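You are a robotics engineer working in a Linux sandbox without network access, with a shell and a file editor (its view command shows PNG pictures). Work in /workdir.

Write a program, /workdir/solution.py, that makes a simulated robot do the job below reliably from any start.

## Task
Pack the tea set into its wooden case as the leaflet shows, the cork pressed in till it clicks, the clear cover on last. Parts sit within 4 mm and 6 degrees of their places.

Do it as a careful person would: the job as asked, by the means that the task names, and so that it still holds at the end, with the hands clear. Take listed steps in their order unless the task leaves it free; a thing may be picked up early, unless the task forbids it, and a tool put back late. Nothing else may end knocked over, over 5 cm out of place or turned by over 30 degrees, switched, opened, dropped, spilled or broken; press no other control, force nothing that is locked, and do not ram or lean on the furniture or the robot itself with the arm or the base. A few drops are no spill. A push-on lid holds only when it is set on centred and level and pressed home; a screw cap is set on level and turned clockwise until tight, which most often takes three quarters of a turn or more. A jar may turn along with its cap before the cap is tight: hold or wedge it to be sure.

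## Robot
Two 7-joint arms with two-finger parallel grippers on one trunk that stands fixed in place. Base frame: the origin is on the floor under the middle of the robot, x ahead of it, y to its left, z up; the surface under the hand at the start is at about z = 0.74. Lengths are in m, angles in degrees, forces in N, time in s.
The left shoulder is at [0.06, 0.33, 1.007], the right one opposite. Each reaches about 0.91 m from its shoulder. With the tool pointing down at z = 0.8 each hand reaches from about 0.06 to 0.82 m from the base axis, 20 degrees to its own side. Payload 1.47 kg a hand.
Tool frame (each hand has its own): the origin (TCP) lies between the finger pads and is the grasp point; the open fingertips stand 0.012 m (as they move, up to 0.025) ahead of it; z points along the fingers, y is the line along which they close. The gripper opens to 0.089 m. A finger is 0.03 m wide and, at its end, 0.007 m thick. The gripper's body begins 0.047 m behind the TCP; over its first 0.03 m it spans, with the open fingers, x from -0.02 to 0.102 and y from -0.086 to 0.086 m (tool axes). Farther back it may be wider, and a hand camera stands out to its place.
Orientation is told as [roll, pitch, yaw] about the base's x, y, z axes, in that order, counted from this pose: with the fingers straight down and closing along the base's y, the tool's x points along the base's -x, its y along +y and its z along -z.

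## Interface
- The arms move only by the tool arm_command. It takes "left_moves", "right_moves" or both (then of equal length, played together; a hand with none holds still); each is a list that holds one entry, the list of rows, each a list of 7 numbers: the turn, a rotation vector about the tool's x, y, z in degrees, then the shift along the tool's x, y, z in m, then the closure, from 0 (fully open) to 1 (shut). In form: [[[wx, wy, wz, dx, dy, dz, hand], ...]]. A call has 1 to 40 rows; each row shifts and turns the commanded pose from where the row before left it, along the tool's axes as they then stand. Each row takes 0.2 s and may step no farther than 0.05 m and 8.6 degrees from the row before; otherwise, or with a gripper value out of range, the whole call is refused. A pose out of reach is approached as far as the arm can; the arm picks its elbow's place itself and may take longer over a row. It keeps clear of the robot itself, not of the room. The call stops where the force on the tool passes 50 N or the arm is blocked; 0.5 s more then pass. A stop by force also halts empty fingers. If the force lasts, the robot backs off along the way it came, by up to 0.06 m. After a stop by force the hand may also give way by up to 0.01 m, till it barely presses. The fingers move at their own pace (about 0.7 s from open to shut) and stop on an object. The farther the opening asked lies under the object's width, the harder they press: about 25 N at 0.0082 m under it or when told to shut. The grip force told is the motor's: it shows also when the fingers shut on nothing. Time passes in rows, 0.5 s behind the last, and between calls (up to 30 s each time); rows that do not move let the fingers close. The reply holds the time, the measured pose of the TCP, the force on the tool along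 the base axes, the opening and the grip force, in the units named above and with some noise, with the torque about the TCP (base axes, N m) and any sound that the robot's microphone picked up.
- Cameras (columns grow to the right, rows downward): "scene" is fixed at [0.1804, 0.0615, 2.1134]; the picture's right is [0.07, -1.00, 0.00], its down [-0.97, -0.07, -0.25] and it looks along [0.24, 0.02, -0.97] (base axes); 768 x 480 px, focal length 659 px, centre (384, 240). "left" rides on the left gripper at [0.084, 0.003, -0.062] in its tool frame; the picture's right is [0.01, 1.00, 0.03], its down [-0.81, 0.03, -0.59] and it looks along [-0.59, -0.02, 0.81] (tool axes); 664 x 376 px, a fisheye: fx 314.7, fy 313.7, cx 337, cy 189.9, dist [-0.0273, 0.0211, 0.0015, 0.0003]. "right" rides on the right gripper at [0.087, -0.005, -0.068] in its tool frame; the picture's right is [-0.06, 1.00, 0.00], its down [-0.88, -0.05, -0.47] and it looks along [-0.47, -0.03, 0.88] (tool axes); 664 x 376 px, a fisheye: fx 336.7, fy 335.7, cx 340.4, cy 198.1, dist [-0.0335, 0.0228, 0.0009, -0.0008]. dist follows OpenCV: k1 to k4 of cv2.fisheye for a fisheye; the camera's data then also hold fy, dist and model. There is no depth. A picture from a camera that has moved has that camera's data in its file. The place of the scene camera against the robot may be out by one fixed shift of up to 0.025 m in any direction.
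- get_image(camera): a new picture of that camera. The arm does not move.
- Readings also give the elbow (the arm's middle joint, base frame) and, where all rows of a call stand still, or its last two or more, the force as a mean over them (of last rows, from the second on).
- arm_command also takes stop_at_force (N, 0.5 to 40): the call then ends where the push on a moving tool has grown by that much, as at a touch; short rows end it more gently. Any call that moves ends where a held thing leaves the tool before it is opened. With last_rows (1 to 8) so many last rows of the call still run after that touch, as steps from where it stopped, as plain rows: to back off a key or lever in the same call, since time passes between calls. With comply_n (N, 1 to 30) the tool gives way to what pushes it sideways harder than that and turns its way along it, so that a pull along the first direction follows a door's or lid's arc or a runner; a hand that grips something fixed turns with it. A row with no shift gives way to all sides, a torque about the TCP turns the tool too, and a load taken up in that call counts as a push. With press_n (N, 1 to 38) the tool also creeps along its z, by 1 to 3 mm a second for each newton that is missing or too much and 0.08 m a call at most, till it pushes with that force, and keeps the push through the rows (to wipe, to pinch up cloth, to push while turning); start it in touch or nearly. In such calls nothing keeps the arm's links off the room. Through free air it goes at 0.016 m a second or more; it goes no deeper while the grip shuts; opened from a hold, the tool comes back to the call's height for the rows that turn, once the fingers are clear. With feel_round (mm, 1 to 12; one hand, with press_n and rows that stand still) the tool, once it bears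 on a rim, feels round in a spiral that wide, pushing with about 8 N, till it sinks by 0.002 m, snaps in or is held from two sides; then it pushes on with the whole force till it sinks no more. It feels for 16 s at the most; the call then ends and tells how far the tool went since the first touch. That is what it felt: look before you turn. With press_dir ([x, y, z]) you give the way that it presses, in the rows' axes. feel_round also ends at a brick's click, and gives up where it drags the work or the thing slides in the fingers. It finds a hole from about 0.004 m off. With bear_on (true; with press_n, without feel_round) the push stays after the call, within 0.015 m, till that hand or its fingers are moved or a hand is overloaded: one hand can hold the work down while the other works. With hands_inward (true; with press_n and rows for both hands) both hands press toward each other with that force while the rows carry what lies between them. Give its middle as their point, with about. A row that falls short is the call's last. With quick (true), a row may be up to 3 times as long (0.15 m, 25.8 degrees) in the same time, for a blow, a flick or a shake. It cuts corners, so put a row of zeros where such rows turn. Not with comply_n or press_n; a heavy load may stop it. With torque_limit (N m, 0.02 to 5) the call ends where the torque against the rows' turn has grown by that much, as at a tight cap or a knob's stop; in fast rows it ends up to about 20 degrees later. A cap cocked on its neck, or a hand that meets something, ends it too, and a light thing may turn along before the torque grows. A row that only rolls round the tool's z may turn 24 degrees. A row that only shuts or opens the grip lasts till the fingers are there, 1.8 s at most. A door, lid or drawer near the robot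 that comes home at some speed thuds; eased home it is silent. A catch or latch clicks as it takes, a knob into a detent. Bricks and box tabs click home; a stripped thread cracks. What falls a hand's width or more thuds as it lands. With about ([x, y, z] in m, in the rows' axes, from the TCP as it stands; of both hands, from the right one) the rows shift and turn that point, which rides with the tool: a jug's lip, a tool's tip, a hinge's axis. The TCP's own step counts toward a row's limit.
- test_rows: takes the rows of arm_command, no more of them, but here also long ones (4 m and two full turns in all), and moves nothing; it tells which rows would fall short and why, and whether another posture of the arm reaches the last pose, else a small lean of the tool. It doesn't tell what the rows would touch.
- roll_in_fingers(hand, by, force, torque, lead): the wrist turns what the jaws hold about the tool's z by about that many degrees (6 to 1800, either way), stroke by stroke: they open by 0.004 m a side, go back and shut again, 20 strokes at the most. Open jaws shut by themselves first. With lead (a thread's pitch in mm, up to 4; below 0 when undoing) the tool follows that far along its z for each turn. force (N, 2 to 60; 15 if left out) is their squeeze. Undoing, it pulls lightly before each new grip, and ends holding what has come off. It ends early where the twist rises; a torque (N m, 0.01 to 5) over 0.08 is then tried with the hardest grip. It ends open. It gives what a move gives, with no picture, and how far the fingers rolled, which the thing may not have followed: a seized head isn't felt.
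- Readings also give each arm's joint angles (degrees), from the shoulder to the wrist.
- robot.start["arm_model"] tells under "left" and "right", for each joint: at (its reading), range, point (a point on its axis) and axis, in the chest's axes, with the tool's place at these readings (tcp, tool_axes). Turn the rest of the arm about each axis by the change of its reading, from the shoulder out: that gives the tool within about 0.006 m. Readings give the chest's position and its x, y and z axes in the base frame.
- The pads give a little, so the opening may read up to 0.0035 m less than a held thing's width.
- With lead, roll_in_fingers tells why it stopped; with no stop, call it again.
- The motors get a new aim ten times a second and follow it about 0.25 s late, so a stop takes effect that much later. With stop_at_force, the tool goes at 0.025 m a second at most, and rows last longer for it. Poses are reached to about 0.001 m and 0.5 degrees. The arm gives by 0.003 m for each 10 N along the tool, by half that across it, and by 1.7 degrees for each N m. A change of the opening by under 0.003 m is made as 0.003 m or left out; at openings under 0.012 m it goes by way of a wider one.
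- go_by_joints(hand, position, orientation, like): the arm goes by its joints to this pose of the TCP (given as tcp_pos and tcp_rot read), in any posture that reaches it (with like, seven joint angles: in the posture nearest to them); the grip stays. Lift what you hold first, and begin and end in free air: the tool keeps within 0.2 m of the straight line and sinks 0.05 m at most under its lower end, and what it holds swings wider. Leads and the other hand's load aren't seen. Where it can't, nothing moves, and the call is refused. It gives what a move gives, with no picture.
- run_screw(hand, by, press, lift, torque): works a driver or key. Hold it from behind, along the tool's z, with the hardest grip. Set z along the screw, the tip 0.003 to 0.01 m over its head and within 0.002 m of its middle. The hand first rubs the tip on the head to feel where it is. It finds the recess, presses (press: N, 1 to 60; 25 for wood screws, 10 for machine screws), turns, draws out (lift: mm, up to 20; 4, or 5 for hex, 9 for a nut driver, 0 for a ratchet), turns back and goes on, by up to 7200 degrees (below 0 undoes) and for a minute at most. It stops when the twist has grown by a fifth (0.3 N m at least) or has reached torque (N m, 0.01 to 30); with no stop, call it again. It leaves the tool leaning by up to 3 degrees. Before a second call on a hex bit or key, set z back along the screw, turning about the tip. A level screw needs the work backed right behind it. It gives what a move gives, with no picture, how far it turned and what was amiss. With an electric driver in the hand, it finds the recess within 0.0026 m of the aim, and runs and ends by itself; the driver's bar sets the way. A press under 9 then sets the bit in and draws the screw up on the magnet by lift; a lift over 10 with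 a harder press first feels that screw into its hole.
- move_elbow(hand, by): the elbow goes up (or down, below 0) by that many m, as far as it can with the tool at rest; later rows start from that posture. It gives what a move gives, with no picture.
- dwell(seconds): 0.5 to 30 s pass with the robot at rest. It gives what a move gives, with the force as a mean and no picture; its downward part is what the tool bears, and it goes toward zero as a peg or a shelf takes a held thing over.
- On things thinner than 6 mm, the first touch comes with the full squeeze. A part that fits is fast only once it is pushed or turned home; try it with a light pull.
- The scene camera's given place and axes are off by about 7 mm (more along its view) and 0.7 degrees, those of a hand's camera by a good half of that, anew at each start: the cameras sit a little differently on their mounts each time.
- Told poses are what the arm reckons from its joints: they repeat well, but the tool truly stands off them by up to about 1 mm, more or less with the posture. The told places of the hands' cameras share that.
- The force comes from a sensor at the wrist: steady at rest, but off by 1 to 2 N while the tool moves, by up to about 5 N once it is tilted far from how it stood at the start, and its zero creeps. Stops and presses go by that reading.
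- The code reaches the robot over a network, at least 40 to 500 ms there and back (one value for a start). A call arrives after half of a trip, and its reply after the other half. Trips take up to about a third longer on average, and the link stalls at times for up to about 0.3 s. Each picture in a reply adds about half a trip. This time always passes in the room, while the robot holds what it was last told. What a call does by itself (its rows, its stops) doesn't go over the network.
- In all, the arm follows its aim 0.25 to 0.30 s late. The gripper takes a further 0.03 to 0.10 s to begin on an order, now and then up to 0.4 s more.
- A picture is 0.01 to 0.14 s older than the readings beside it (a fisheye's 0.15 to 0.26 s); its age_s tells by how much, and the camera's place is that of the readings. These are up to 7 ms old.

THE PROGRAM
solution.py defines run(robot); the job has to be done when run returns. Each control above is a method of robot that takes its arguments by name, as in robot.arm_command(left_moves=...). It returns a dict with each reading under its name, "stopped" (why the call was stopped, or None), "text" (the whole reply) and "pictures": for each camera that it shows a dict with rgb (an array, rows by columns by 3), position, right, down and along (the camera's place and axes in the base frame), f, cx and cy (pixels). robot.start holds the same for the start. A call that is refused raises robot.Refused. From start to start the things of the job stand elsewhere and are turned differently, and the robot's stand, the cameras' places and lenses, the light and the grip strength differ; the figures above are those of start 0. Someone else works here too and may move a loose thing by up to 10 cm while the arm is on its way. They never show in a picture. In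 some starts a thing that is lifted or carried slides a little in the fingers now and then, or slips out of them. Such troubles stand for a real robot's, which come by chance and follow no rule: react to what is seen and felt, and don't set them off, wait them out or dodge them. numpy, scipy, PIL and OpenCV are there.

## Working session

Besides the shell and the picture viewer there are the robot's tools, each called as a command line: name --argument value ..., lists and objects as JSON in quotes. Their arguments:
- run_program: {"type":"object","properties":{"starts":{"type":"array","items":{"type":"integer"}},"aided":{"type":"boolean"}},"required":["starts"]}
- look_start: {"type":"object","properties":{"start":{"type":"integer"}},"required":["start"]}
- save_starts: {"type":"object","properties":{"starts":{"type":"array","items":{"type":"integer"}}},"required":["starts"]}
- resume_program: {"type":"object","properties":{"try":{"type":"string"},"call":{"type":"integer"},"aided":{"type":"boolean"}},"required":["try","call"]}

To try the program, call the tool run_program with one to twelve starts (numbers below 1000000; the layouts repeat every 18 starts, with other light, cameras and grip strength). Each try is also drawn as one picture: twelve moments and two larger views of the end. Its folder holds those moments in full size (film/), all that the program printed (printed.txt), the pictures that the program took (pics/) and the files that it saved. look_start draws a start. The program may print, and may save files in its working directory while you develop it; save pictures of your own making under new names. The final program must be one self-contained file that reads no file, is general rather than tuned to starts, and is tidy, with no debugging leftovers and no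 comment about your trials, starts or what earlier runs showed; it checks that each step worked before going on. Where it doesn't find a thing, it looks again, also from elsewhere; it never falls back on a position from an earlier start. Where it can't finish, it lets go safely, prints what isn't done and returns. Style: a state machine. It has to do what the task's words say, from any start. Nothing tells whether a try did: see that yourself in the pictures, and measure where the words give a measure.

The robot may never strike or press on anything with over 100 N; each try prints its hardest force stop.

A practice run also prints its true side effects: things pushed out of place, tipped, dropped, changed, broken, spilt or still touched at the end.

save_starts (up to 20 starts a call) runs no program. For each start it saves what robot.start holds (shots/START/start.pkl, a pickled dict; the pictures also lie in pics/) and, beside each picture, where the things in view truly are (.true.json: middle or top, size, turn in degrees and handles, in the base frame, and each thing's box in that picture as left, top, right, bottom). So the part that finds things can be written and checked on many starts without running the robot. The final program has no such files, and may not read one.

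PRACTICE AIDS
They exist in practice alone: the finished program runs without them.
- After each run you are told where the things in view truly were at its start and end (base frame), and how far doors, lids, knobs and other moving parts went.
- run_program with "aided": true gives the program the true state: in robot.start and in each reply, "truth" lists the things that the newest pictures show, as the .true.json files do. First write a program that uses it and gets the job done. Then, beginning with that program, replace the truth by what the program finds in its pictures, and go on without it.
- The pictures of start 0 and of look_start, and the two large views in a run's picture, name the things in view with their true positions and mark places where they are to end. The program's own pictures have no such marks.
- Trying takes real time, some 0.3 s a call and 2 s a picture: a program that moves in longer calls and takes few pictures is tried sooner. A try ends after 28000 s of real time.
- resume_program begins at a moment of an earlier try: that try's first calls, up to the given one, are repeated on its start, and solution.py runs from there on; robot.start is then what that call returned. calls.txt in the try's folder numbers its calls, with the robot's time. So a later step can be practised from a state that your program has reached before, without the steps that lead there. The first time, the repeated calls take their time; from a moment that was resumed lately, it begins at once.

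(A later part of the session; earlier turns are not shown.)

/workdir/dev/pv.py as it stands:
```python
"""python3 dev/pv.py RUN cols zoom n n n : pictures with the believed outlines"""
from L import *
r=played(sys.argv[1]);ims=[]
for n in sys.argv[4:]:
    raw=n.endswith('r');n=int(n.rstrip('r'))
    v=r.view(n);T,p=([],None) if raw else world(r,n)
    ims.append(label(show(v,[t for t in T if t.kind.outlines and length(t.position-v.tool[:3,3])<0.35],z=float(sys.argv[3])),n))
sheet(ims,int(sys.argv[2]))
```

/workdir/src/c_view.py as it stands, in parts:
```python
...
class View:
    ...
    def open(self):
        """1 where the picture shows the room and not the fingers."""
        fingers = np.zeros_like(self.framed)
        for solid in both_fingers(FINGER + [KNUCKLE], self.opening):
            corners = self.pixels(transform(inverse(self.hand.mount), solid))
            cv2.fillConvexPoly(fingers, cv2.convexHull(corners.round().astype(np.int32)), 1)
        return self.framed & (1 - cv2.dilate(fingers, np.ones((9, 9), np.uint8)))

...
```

View /workdir/my/a.png

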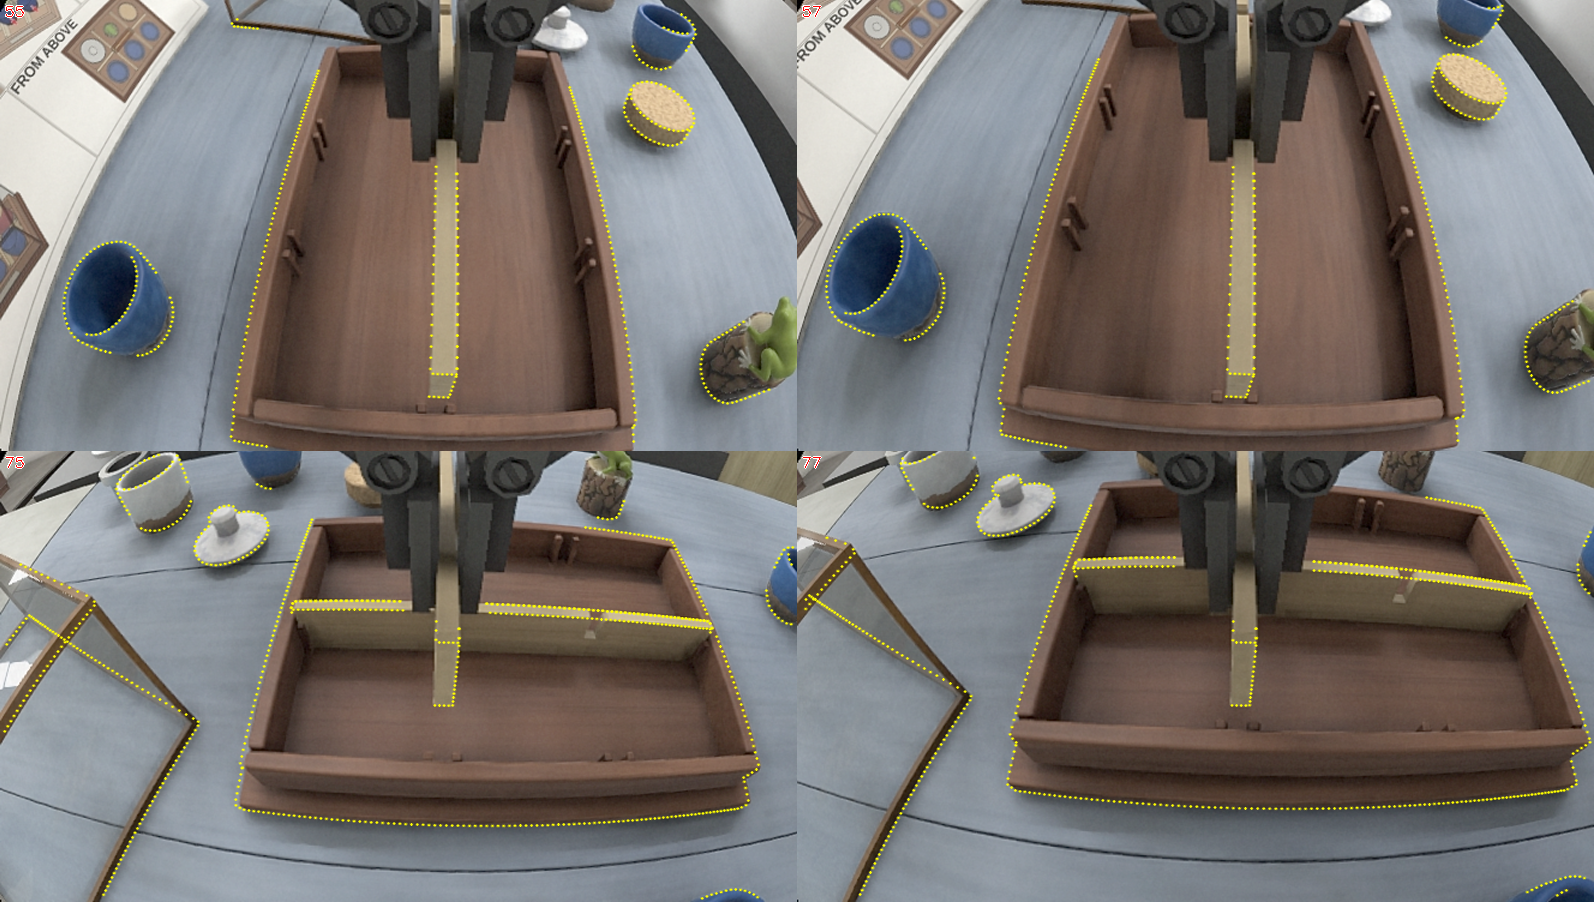

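```bash
cd /workdir; python3 dev/lg.py 014_start23 'plan|held|[A-Z]{3}|lower|hook|check|grip|target' 60 125 | cut -c1-130; cd dev; python3 pv.py 014_start23 2 1.2 67 79 91 93
```

```text
== 014_start23
60 hook True [1.6 -0.4 -5.1 0.2 -1.4 0 ] [-0.5 -0.6] [-0.1 -0.2 0 ]  
61 hook False [-0.1 -0.3 -0.5 -0.3 0.5 -0.3] [-0.5 0.6] [0 0.2 -0.1]  
62 hook False [-0.2 0 -0.3 -0.3 0.1 -0.2] [0 0.8] [-0.2 0 0.3]  
62 state lower long divider  
63 lower False [0.6 -0.6 -3.7 -0.3 0.1 0.1] [-0.3 0 0.2]  
64 lower True [1.4 -0.6 -0.5 -0.3 0.2 0.1] [-0.1 0.1 0.9]  
66 state check long divider  
67 check [-1.8 -1.1 0.1 0 0 -0.1] 0.99 188  ERR -0.7 1.0 -0.3 0.3 0.0 0.0
67 plan short divider 2.4  
74 grip 4.7 [0 0 0.6]  
77 held [-0.2 0.1 0 0 0 0 ] 1.0 33  ERR -0.6 1.3 0.5 0.3 0.2 0.0
77 target case [1.7 1. 0.4 0 0 0.1] 0.98 242  ERR 0.5 1.6 0.2 0.4 0.0 0.0
79 held [0 0 0 0 0 0.] 1.0 34  ERR -0.5 1.3 0.8 0.3 0.2 0.0
79 target case [0 -0.2 0.6 0 0 -0.1] 0.97 242  ERR 0.6 1.3 0.2 0.4 0.0 0.0
79 state hook_in short divider  
80 hook False [-0.6 -0.1 0.6 -0.1 0.1 0 ] [-0.1 0 ] [-0.2 0.3 0.4]  
81 hook False [-1. 0 -0.6 -0.1 0 0 ] [0 0.] [-0.4 0.1 0.3]  
82 hook True [-0.9 -0.2 -1.1 -0.2 0 0 ] [-0.1 -0.1] [0.6 0.1 1.1]  
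83 hook False [1.1 0.3 -0.1 0 -0.6 -0.2] [0.2 0.6] [0 0.3 0.1]  
84 hook True [0.8 0.6 -2.2 0.1 -1.2 -0.1] [0.5 0.6] [0.8 0.2 0.8]  
85 hook False [0.7 -0.5 -0.1 0.2 0.4 0 ] [-0.6 -0.7] [0 -0.6 0 ]  
86 hook True [0.3 -0.6 -1. 0.1 0.2 -0.1] [-0.7 -0.6] [0.9 -0.4 1. ]  
87 hook False [0.3 0 0.6 -0.4 -0.4 -0.1] [0.1 0.4] [-0.1 1. -0.5]  
88 hook False [0.5 0.3 0.6 0.1 -0.1 0 ] [0.3 0.3] [0.4 -0.1 0.3]  
88 state lower short divider  
89 lower True [1.3 -0.9 -7.2 0 -0.2 1. ] [-0.3 0.2 0.6]  
89 BLOCKED 7.2 short divider 
91 held [-1.4 -0.2 0 0 0 0 ] 0.84 26  ERR 0.3 2.5 2.3 0.4 0.2 4.0
91 target case [1.5 -1.7 0.5 0 0 -0.8] 0.98 243  ERR 0.4 1.2 0.2 -0.4 0.0 0.0
93 held [-3.6 -0.3 0 0 0 -0.1] 0.93 26  ERR 0.1 6.7 2.4 0.5 0.2 4.0
93 target case [-0.4 0.2 0.6 0 0 0 ] 0.96 240  ERR 0.1 1.3 0.2 -0.4 0.0 0.0
93 state hook_in short divider  
94 hook False [0.2 1.1 -0.2 0.1 0 0.2] [1.1 0.6] [0 -0.2 0.5]  
95 hook False [-0.2 0.1 0 0.1 0 0.2] [0.2 -0.3] [0.2 0.1 0.3]  
96 hook True [1.9 -0.1 -4.3 0.1 -1.6 0.1] [-0.1 -0.4] [-0.3 0.1 0.9]  
97 hook False [-0.3 0.1 -0.1 -0.4 0.1 -0.3] [0.2 0.9] [0 0.1 0.1]  
98 hook True [0.8 -0.4 -4.1 -0.4 -1.5 -0.1] [-0.2 0.1] [-0.4 0.3 1. ]  
99 hook False [0.1 0.5 -0.2 0.3 0.4 0 ] [0.3 0.4] [0.2 -0.9 0.2]  
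100 hook True [2.1 0.7 -4.5 0.5 -1.9 0.3] [0.6 -0.1] [0 -0.7 0.4]  
101 hook False [0.4 0.1 -0.2 -0.5 0.3 -0.6] [0 1.4] [0 -0.1 0.1]  
102 hook True [1.7 -0.3 -4.1 -0.3 -1.2 -0.1] [-0.2 0.1] [-0.3 -0.1 0.3]  
103 hook False [0.1 0.1 0 0.1 0.5 -0.1] [0 0.1] [0 -1.6 0.5]  
104 hook True [1.2 0.1 -4. 0 -1. -0.1] [0.1 0.3] [0.2 -0.3 0.5]  
104 BLOCKED 21.1 short divider 
106 held [-0.3 0 0 0 0 0 ] 0.89 24  ERR -0.3 6.5 2.1 -0.3 0.6 4.0
106 target case [-0.1 0 0.2 0 0 0 ] 0.98 239  ERR -0.1 1.4 0.2 -0.4 0.0 0.0
108 held [0.1 0 0 0 0 0 ] 0.89 24  ERR 0.7 6.7 2.3 -0.3 0.4 5.0
108 target case [-0.3 0.2 0.7 0 0 0 ] 0.96 235  ERR -0.4 1.5 0.2 -0.4 0.0 0.0
108 state hook_in short divider  
109 hook False [-0.4 0.1 -0.3 0.1 0.3 -0.1] [-0.1 0.1] [0 0 0.7]  
110 hook False [-0.6 0.1 0 0.1 0.3 -0.1] [0 0.2] [0 -0.1 0.1]  
111 hook True [0.9 -0.4 -3.9 0 -1.1 0.1] [-0.3 -0.6] [0.2 -0.3 0.7]  
112 hook False [0.7 0.4 0.3 0.1 0.4 0 ] [0.3 0.4] [0.3 0.2 0.3]  
113 hook True [1.5 0.3 -4.1 0 -1.5 0.1] [0.3 0.1] [0 -0.3 0.3]  
114 hook False [0.6 -0.1 -0.1 0.2 0.2 0.1] [-0.2 -0.3] [0 0.3 0.4]  
115 hook True [1.6 -0.5 -3.8 0.1 -1.2 0 ] [-0.6 -0.5] [0.8 -0.2 1.2]  
116 hook False [0.2 0.4 0.7 -0.5 0.7 -0.3] [0.5 1.2] [0.1 0.1 0.5]  
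117 hook True [1.7 0.1 -3.8 -0.4 -1.3 0 ] [0.4 0.3] [-0.1 0.1 0.6]  
118 hook False [0.5 0.1 -0.4 0.4 0.3 0.2] [0 -0.5] [0.3 -1.2 0.2]  
119 hook True [2.2 -0.2 -4.1 0.3 -1.7 -0.1] [-0.5 -0.3] [-0.2 -0.1 0.6]  
119 BLOCKED 21.2 short divider 
121 held [-0.3 0 0 0 0 0 ] 0.93 25  ERR 0.1 7.4 2.0 -0.2 1.3 4.0
121 target case [0.2 0.1 0.5 0 0 0 ] 0.98 240  ERR 0.8 1.4 0.2 -0.4 0.0 0.0
123 held [0.1 0 0 0 0 0 ] 0.89 24  ERR -0.1 7.1 1.9 -0.2 0.3 5.0
123 target case [-0.3 -0.1 0.2 0 0 0 ] 0.97 232  ERR 0.4 1.3 0.2 -0.3 0.0 0.0
123 state hook_in short divider  
124 hook False [0.1 0.3 -0.6 -0.1 0.1 -0.2] [0.2 0.7] [0.1 -0.3 0.1]  
125 hook False [-0.3 0.2 -0.3 -0.1 0.1 -0.2] [0.1 0.6] [0.2 -0.4 0.2]  
```

View /workdir/my/a.png

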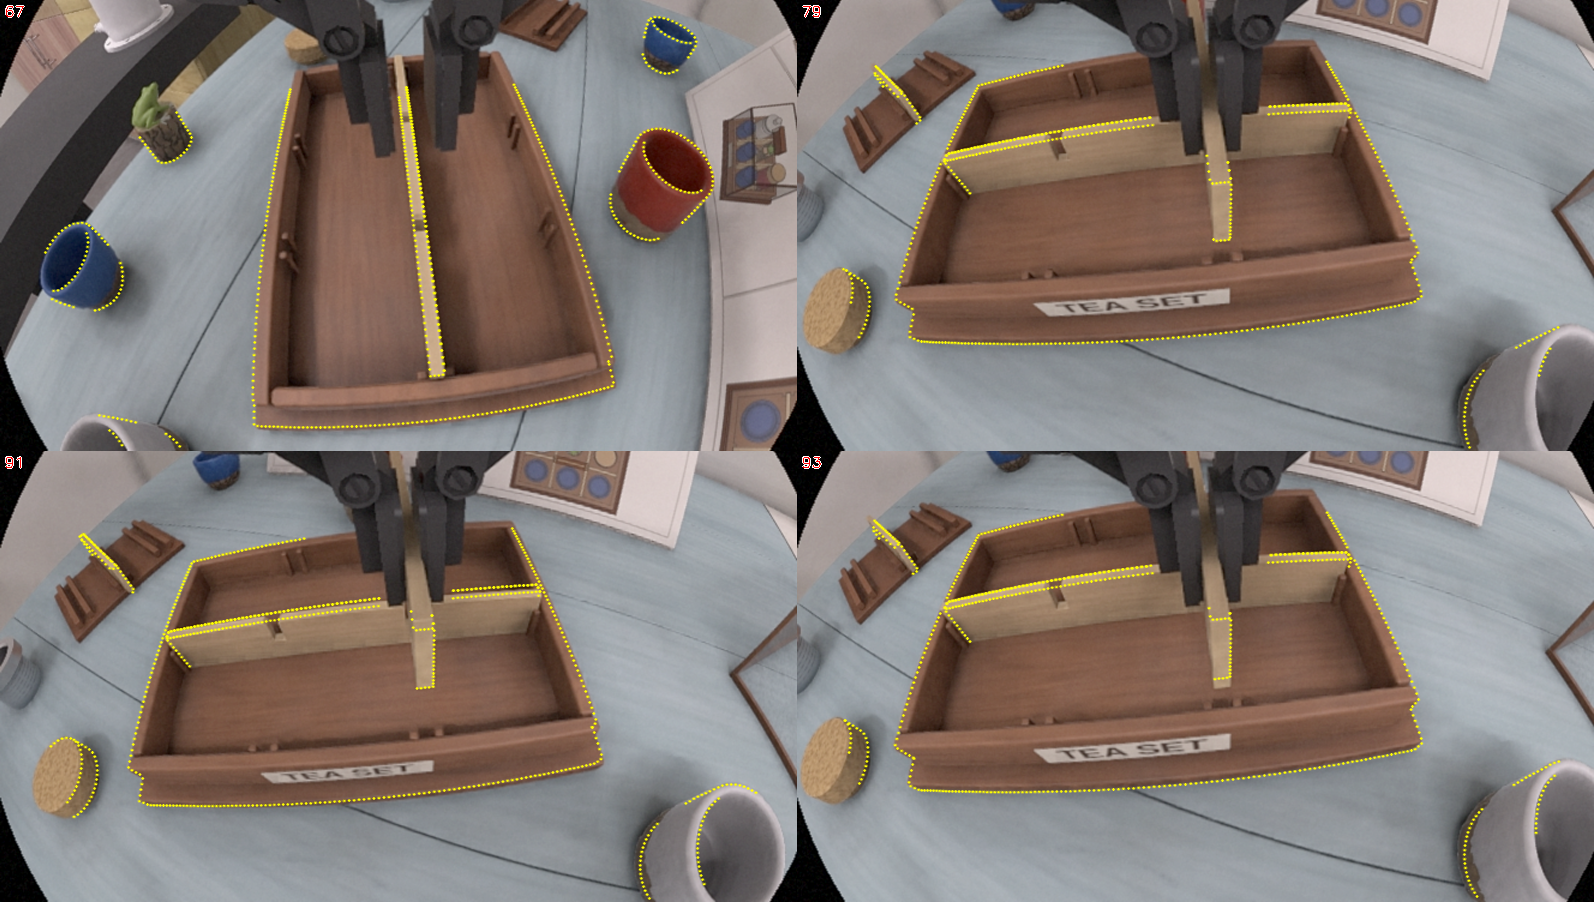

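```bash
cd /workdir/dev; cat > t14.py <<'E'
from L import *
for d in ('014_start3','014_start22','014_start23'):
    s,log=pickle.load(open('/workdir/runs/'+d+'/log.pkl','rb'))
    M=np.array([np.r_[e[e['side']+'_force'],e[e['side']+'_moment']] for e in log if e.get('side') and e['call']=='arm_command' and not e['stopped'] and e['stack'][0]=='hook_in'])
    print(d,len(M),M.mean(0),M.std(0))
print([e['text'] for e in log if e.get('stopped')][0])
for i in range(18):
    t=json.load(open(f'/workdir/shots/{i}/pics/000_scene.true.json'))['things']
    g=lambda n:[(*np.round(a['centre'][:2],2),a['yaw']) for a in t if a['name']==n]
    print(i,*['%s %.2f %.2f %d'%(k,*x) for k,n in (('case','tea set case'),('cover','clear cover'),('long','long divider')) for x in g(n)],sep=' | ')
E
python3 t14.py
```

```text
014_start3 32 [ 0.3    0.137 -0.222 -0.022  0.043 -0.006] [0.162 0.495 0.213 0.037 0.026 0.016]
014_start22 29 [ 0.028  0.031 -0.014 -0.018  0.01  -0.003] [0.332 0.401 0.63  0.034 0.02  0.028]
014_start23 34 [ 0.018 -0.074  0.241 -0.01   0.016 -0.004] [0.261 0.611 0.229 0.035 0.029 0.032]
t: 119.9
left_tcp_pos: [0.5734, 0.0491, 0.8142]
left_tcp_rot: [-0.2, -1.3, 108.4]
left_force: [-0.1, -0.2, 0.0]
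left_moment: [0.01, 0.03, -0.02]
left_grip_width: 0.005
left_grasp_force: 26.4
left_joint angles: [-21.7, 62.6, 72.8, 93.4, -62.8, 74.4, -8.2]
left_elbow: [0.3269, 0.3822, 1.1278]
right_tcp_pos: [0.3007, -0.4704, 1.0376]
right_tcp_rot: [-0.1, 0.1, -50.3]
right_force: [0.0, -0.3, -0.1]
right_moment: [0.04, 0.0, 0.0]
right_grip_width: 0.0598
right_grasp_force: 0.1
right_joint angles: [32.0, -57.8, -38.7, 136.9, -31.9, 93.7, -123.0]
right_elbow: [-0.1142, -0.478, 1.1981]
left joints allow a turn about the tool's z of: [170.0, -250.0]
chest position: [-0.0001, 0.0, 1.0069]
chest axes: [[1.0, 0.0, 0.0], [0.0, 1.0, 0.0], [0.0, 0.0, 1.0]]
stopped in row 4 (left hand): the force on the tool changed by as much as was asked; the commanded pose now lies on the row's line, as far along as the tool got
0 | case 0.61 0.13 -97 | cover 0.63 -0.14 -81 | long 0.72 0.43 -82
1 | case 0.52 0.32 -77 | cover 0.65 0.08 -76 | long 0.52 0.60 -77
2 | case 0.48 0.24 -52 | cover 0.58 -0.13 89 | long 0.49 0.57 -60
3 | case 0.47 0.10 -95 | cover 0.53 -0.19 -115 | long 0.62 0.36 -76
4 | case 0.47 0.28 -74 | cover 0.63 -0.13 11 | long 0.41 0.53 -62
5 | case 0.56 0.08 -72 | cover 0.58 -0.33 -60 | long 0.66 0.34 -113
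6 | case 0.56 0.04 -102 | cover 0.57 -0.22 75 | long 0.75 0.25 -86
7 | case 0.51 0.34 -72 | cover 0.64 0.10 -74 | long 0.44 0.64 -65
8 | case 0.46 0.38 -73 | cover 0.54 0.14 -70 | long 0.52 0.62 -77
9 | case 0.54 0.13 -104 | cover 0.55 -0.18 152 | long 0.66 0.37 -105
10 | case 0.56 0.10 -107 | cover 0.54 -0.24 83 | long 0.74 0.36 -73
11 | case 0.48 0.24 -74 | cover 0.54 -0.03 80 | long 0.51 0.51 -94
12 | case 0.59 0.22 -76 | cover 0.68 -0.04 -99 | long 0.74 0.48 -89
13 | case 0.49 0.22 -117 | cover 0.48 -0.06 -8 | long 0.66 0.43 -96
14 | case 0.56 0.08 -41 | cover 0.62 -0.18 101 | long 0.77 0.25 -99
15 | case 0.50 0.14 -93 | cover 0.48 -0.27 -34 | long 0.64 0.35 -65
16 | case 0.49 0.25 -136 | cover 0.61 -0.13 167 | long 0.46 0.53 -41
17 | case 0.47 -0.07 -91 | cover 0.61 -0.42 76 | long 0.49 0.16 -104
```

```bash
cd /workdir; ls runs/014_start20/film; ls runs/014_start20/pics | tail -4; cat runs/014_start20/printed.txt | head -5; python3 - <<'E'
import cv2,glob
f=sorted(glob.glob('/workdir/runs/014_start20/film/*'))
print([cv2.imread(x).shape for x in f[-2:]])
E
```

```text
00_0s.png
01_340s.png
02_1289s.png
03_2986s.png
04_4532s.png
05_6861s.png
06_10920s.png
07_13418s.png
08_16485s.png
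09_20255s.png
10_24885s.png
11_30346s.png
128_left.json
128_left.png
130_left.json
130_left.png
[(400, 640, 3), (400, 640, 3)]
```

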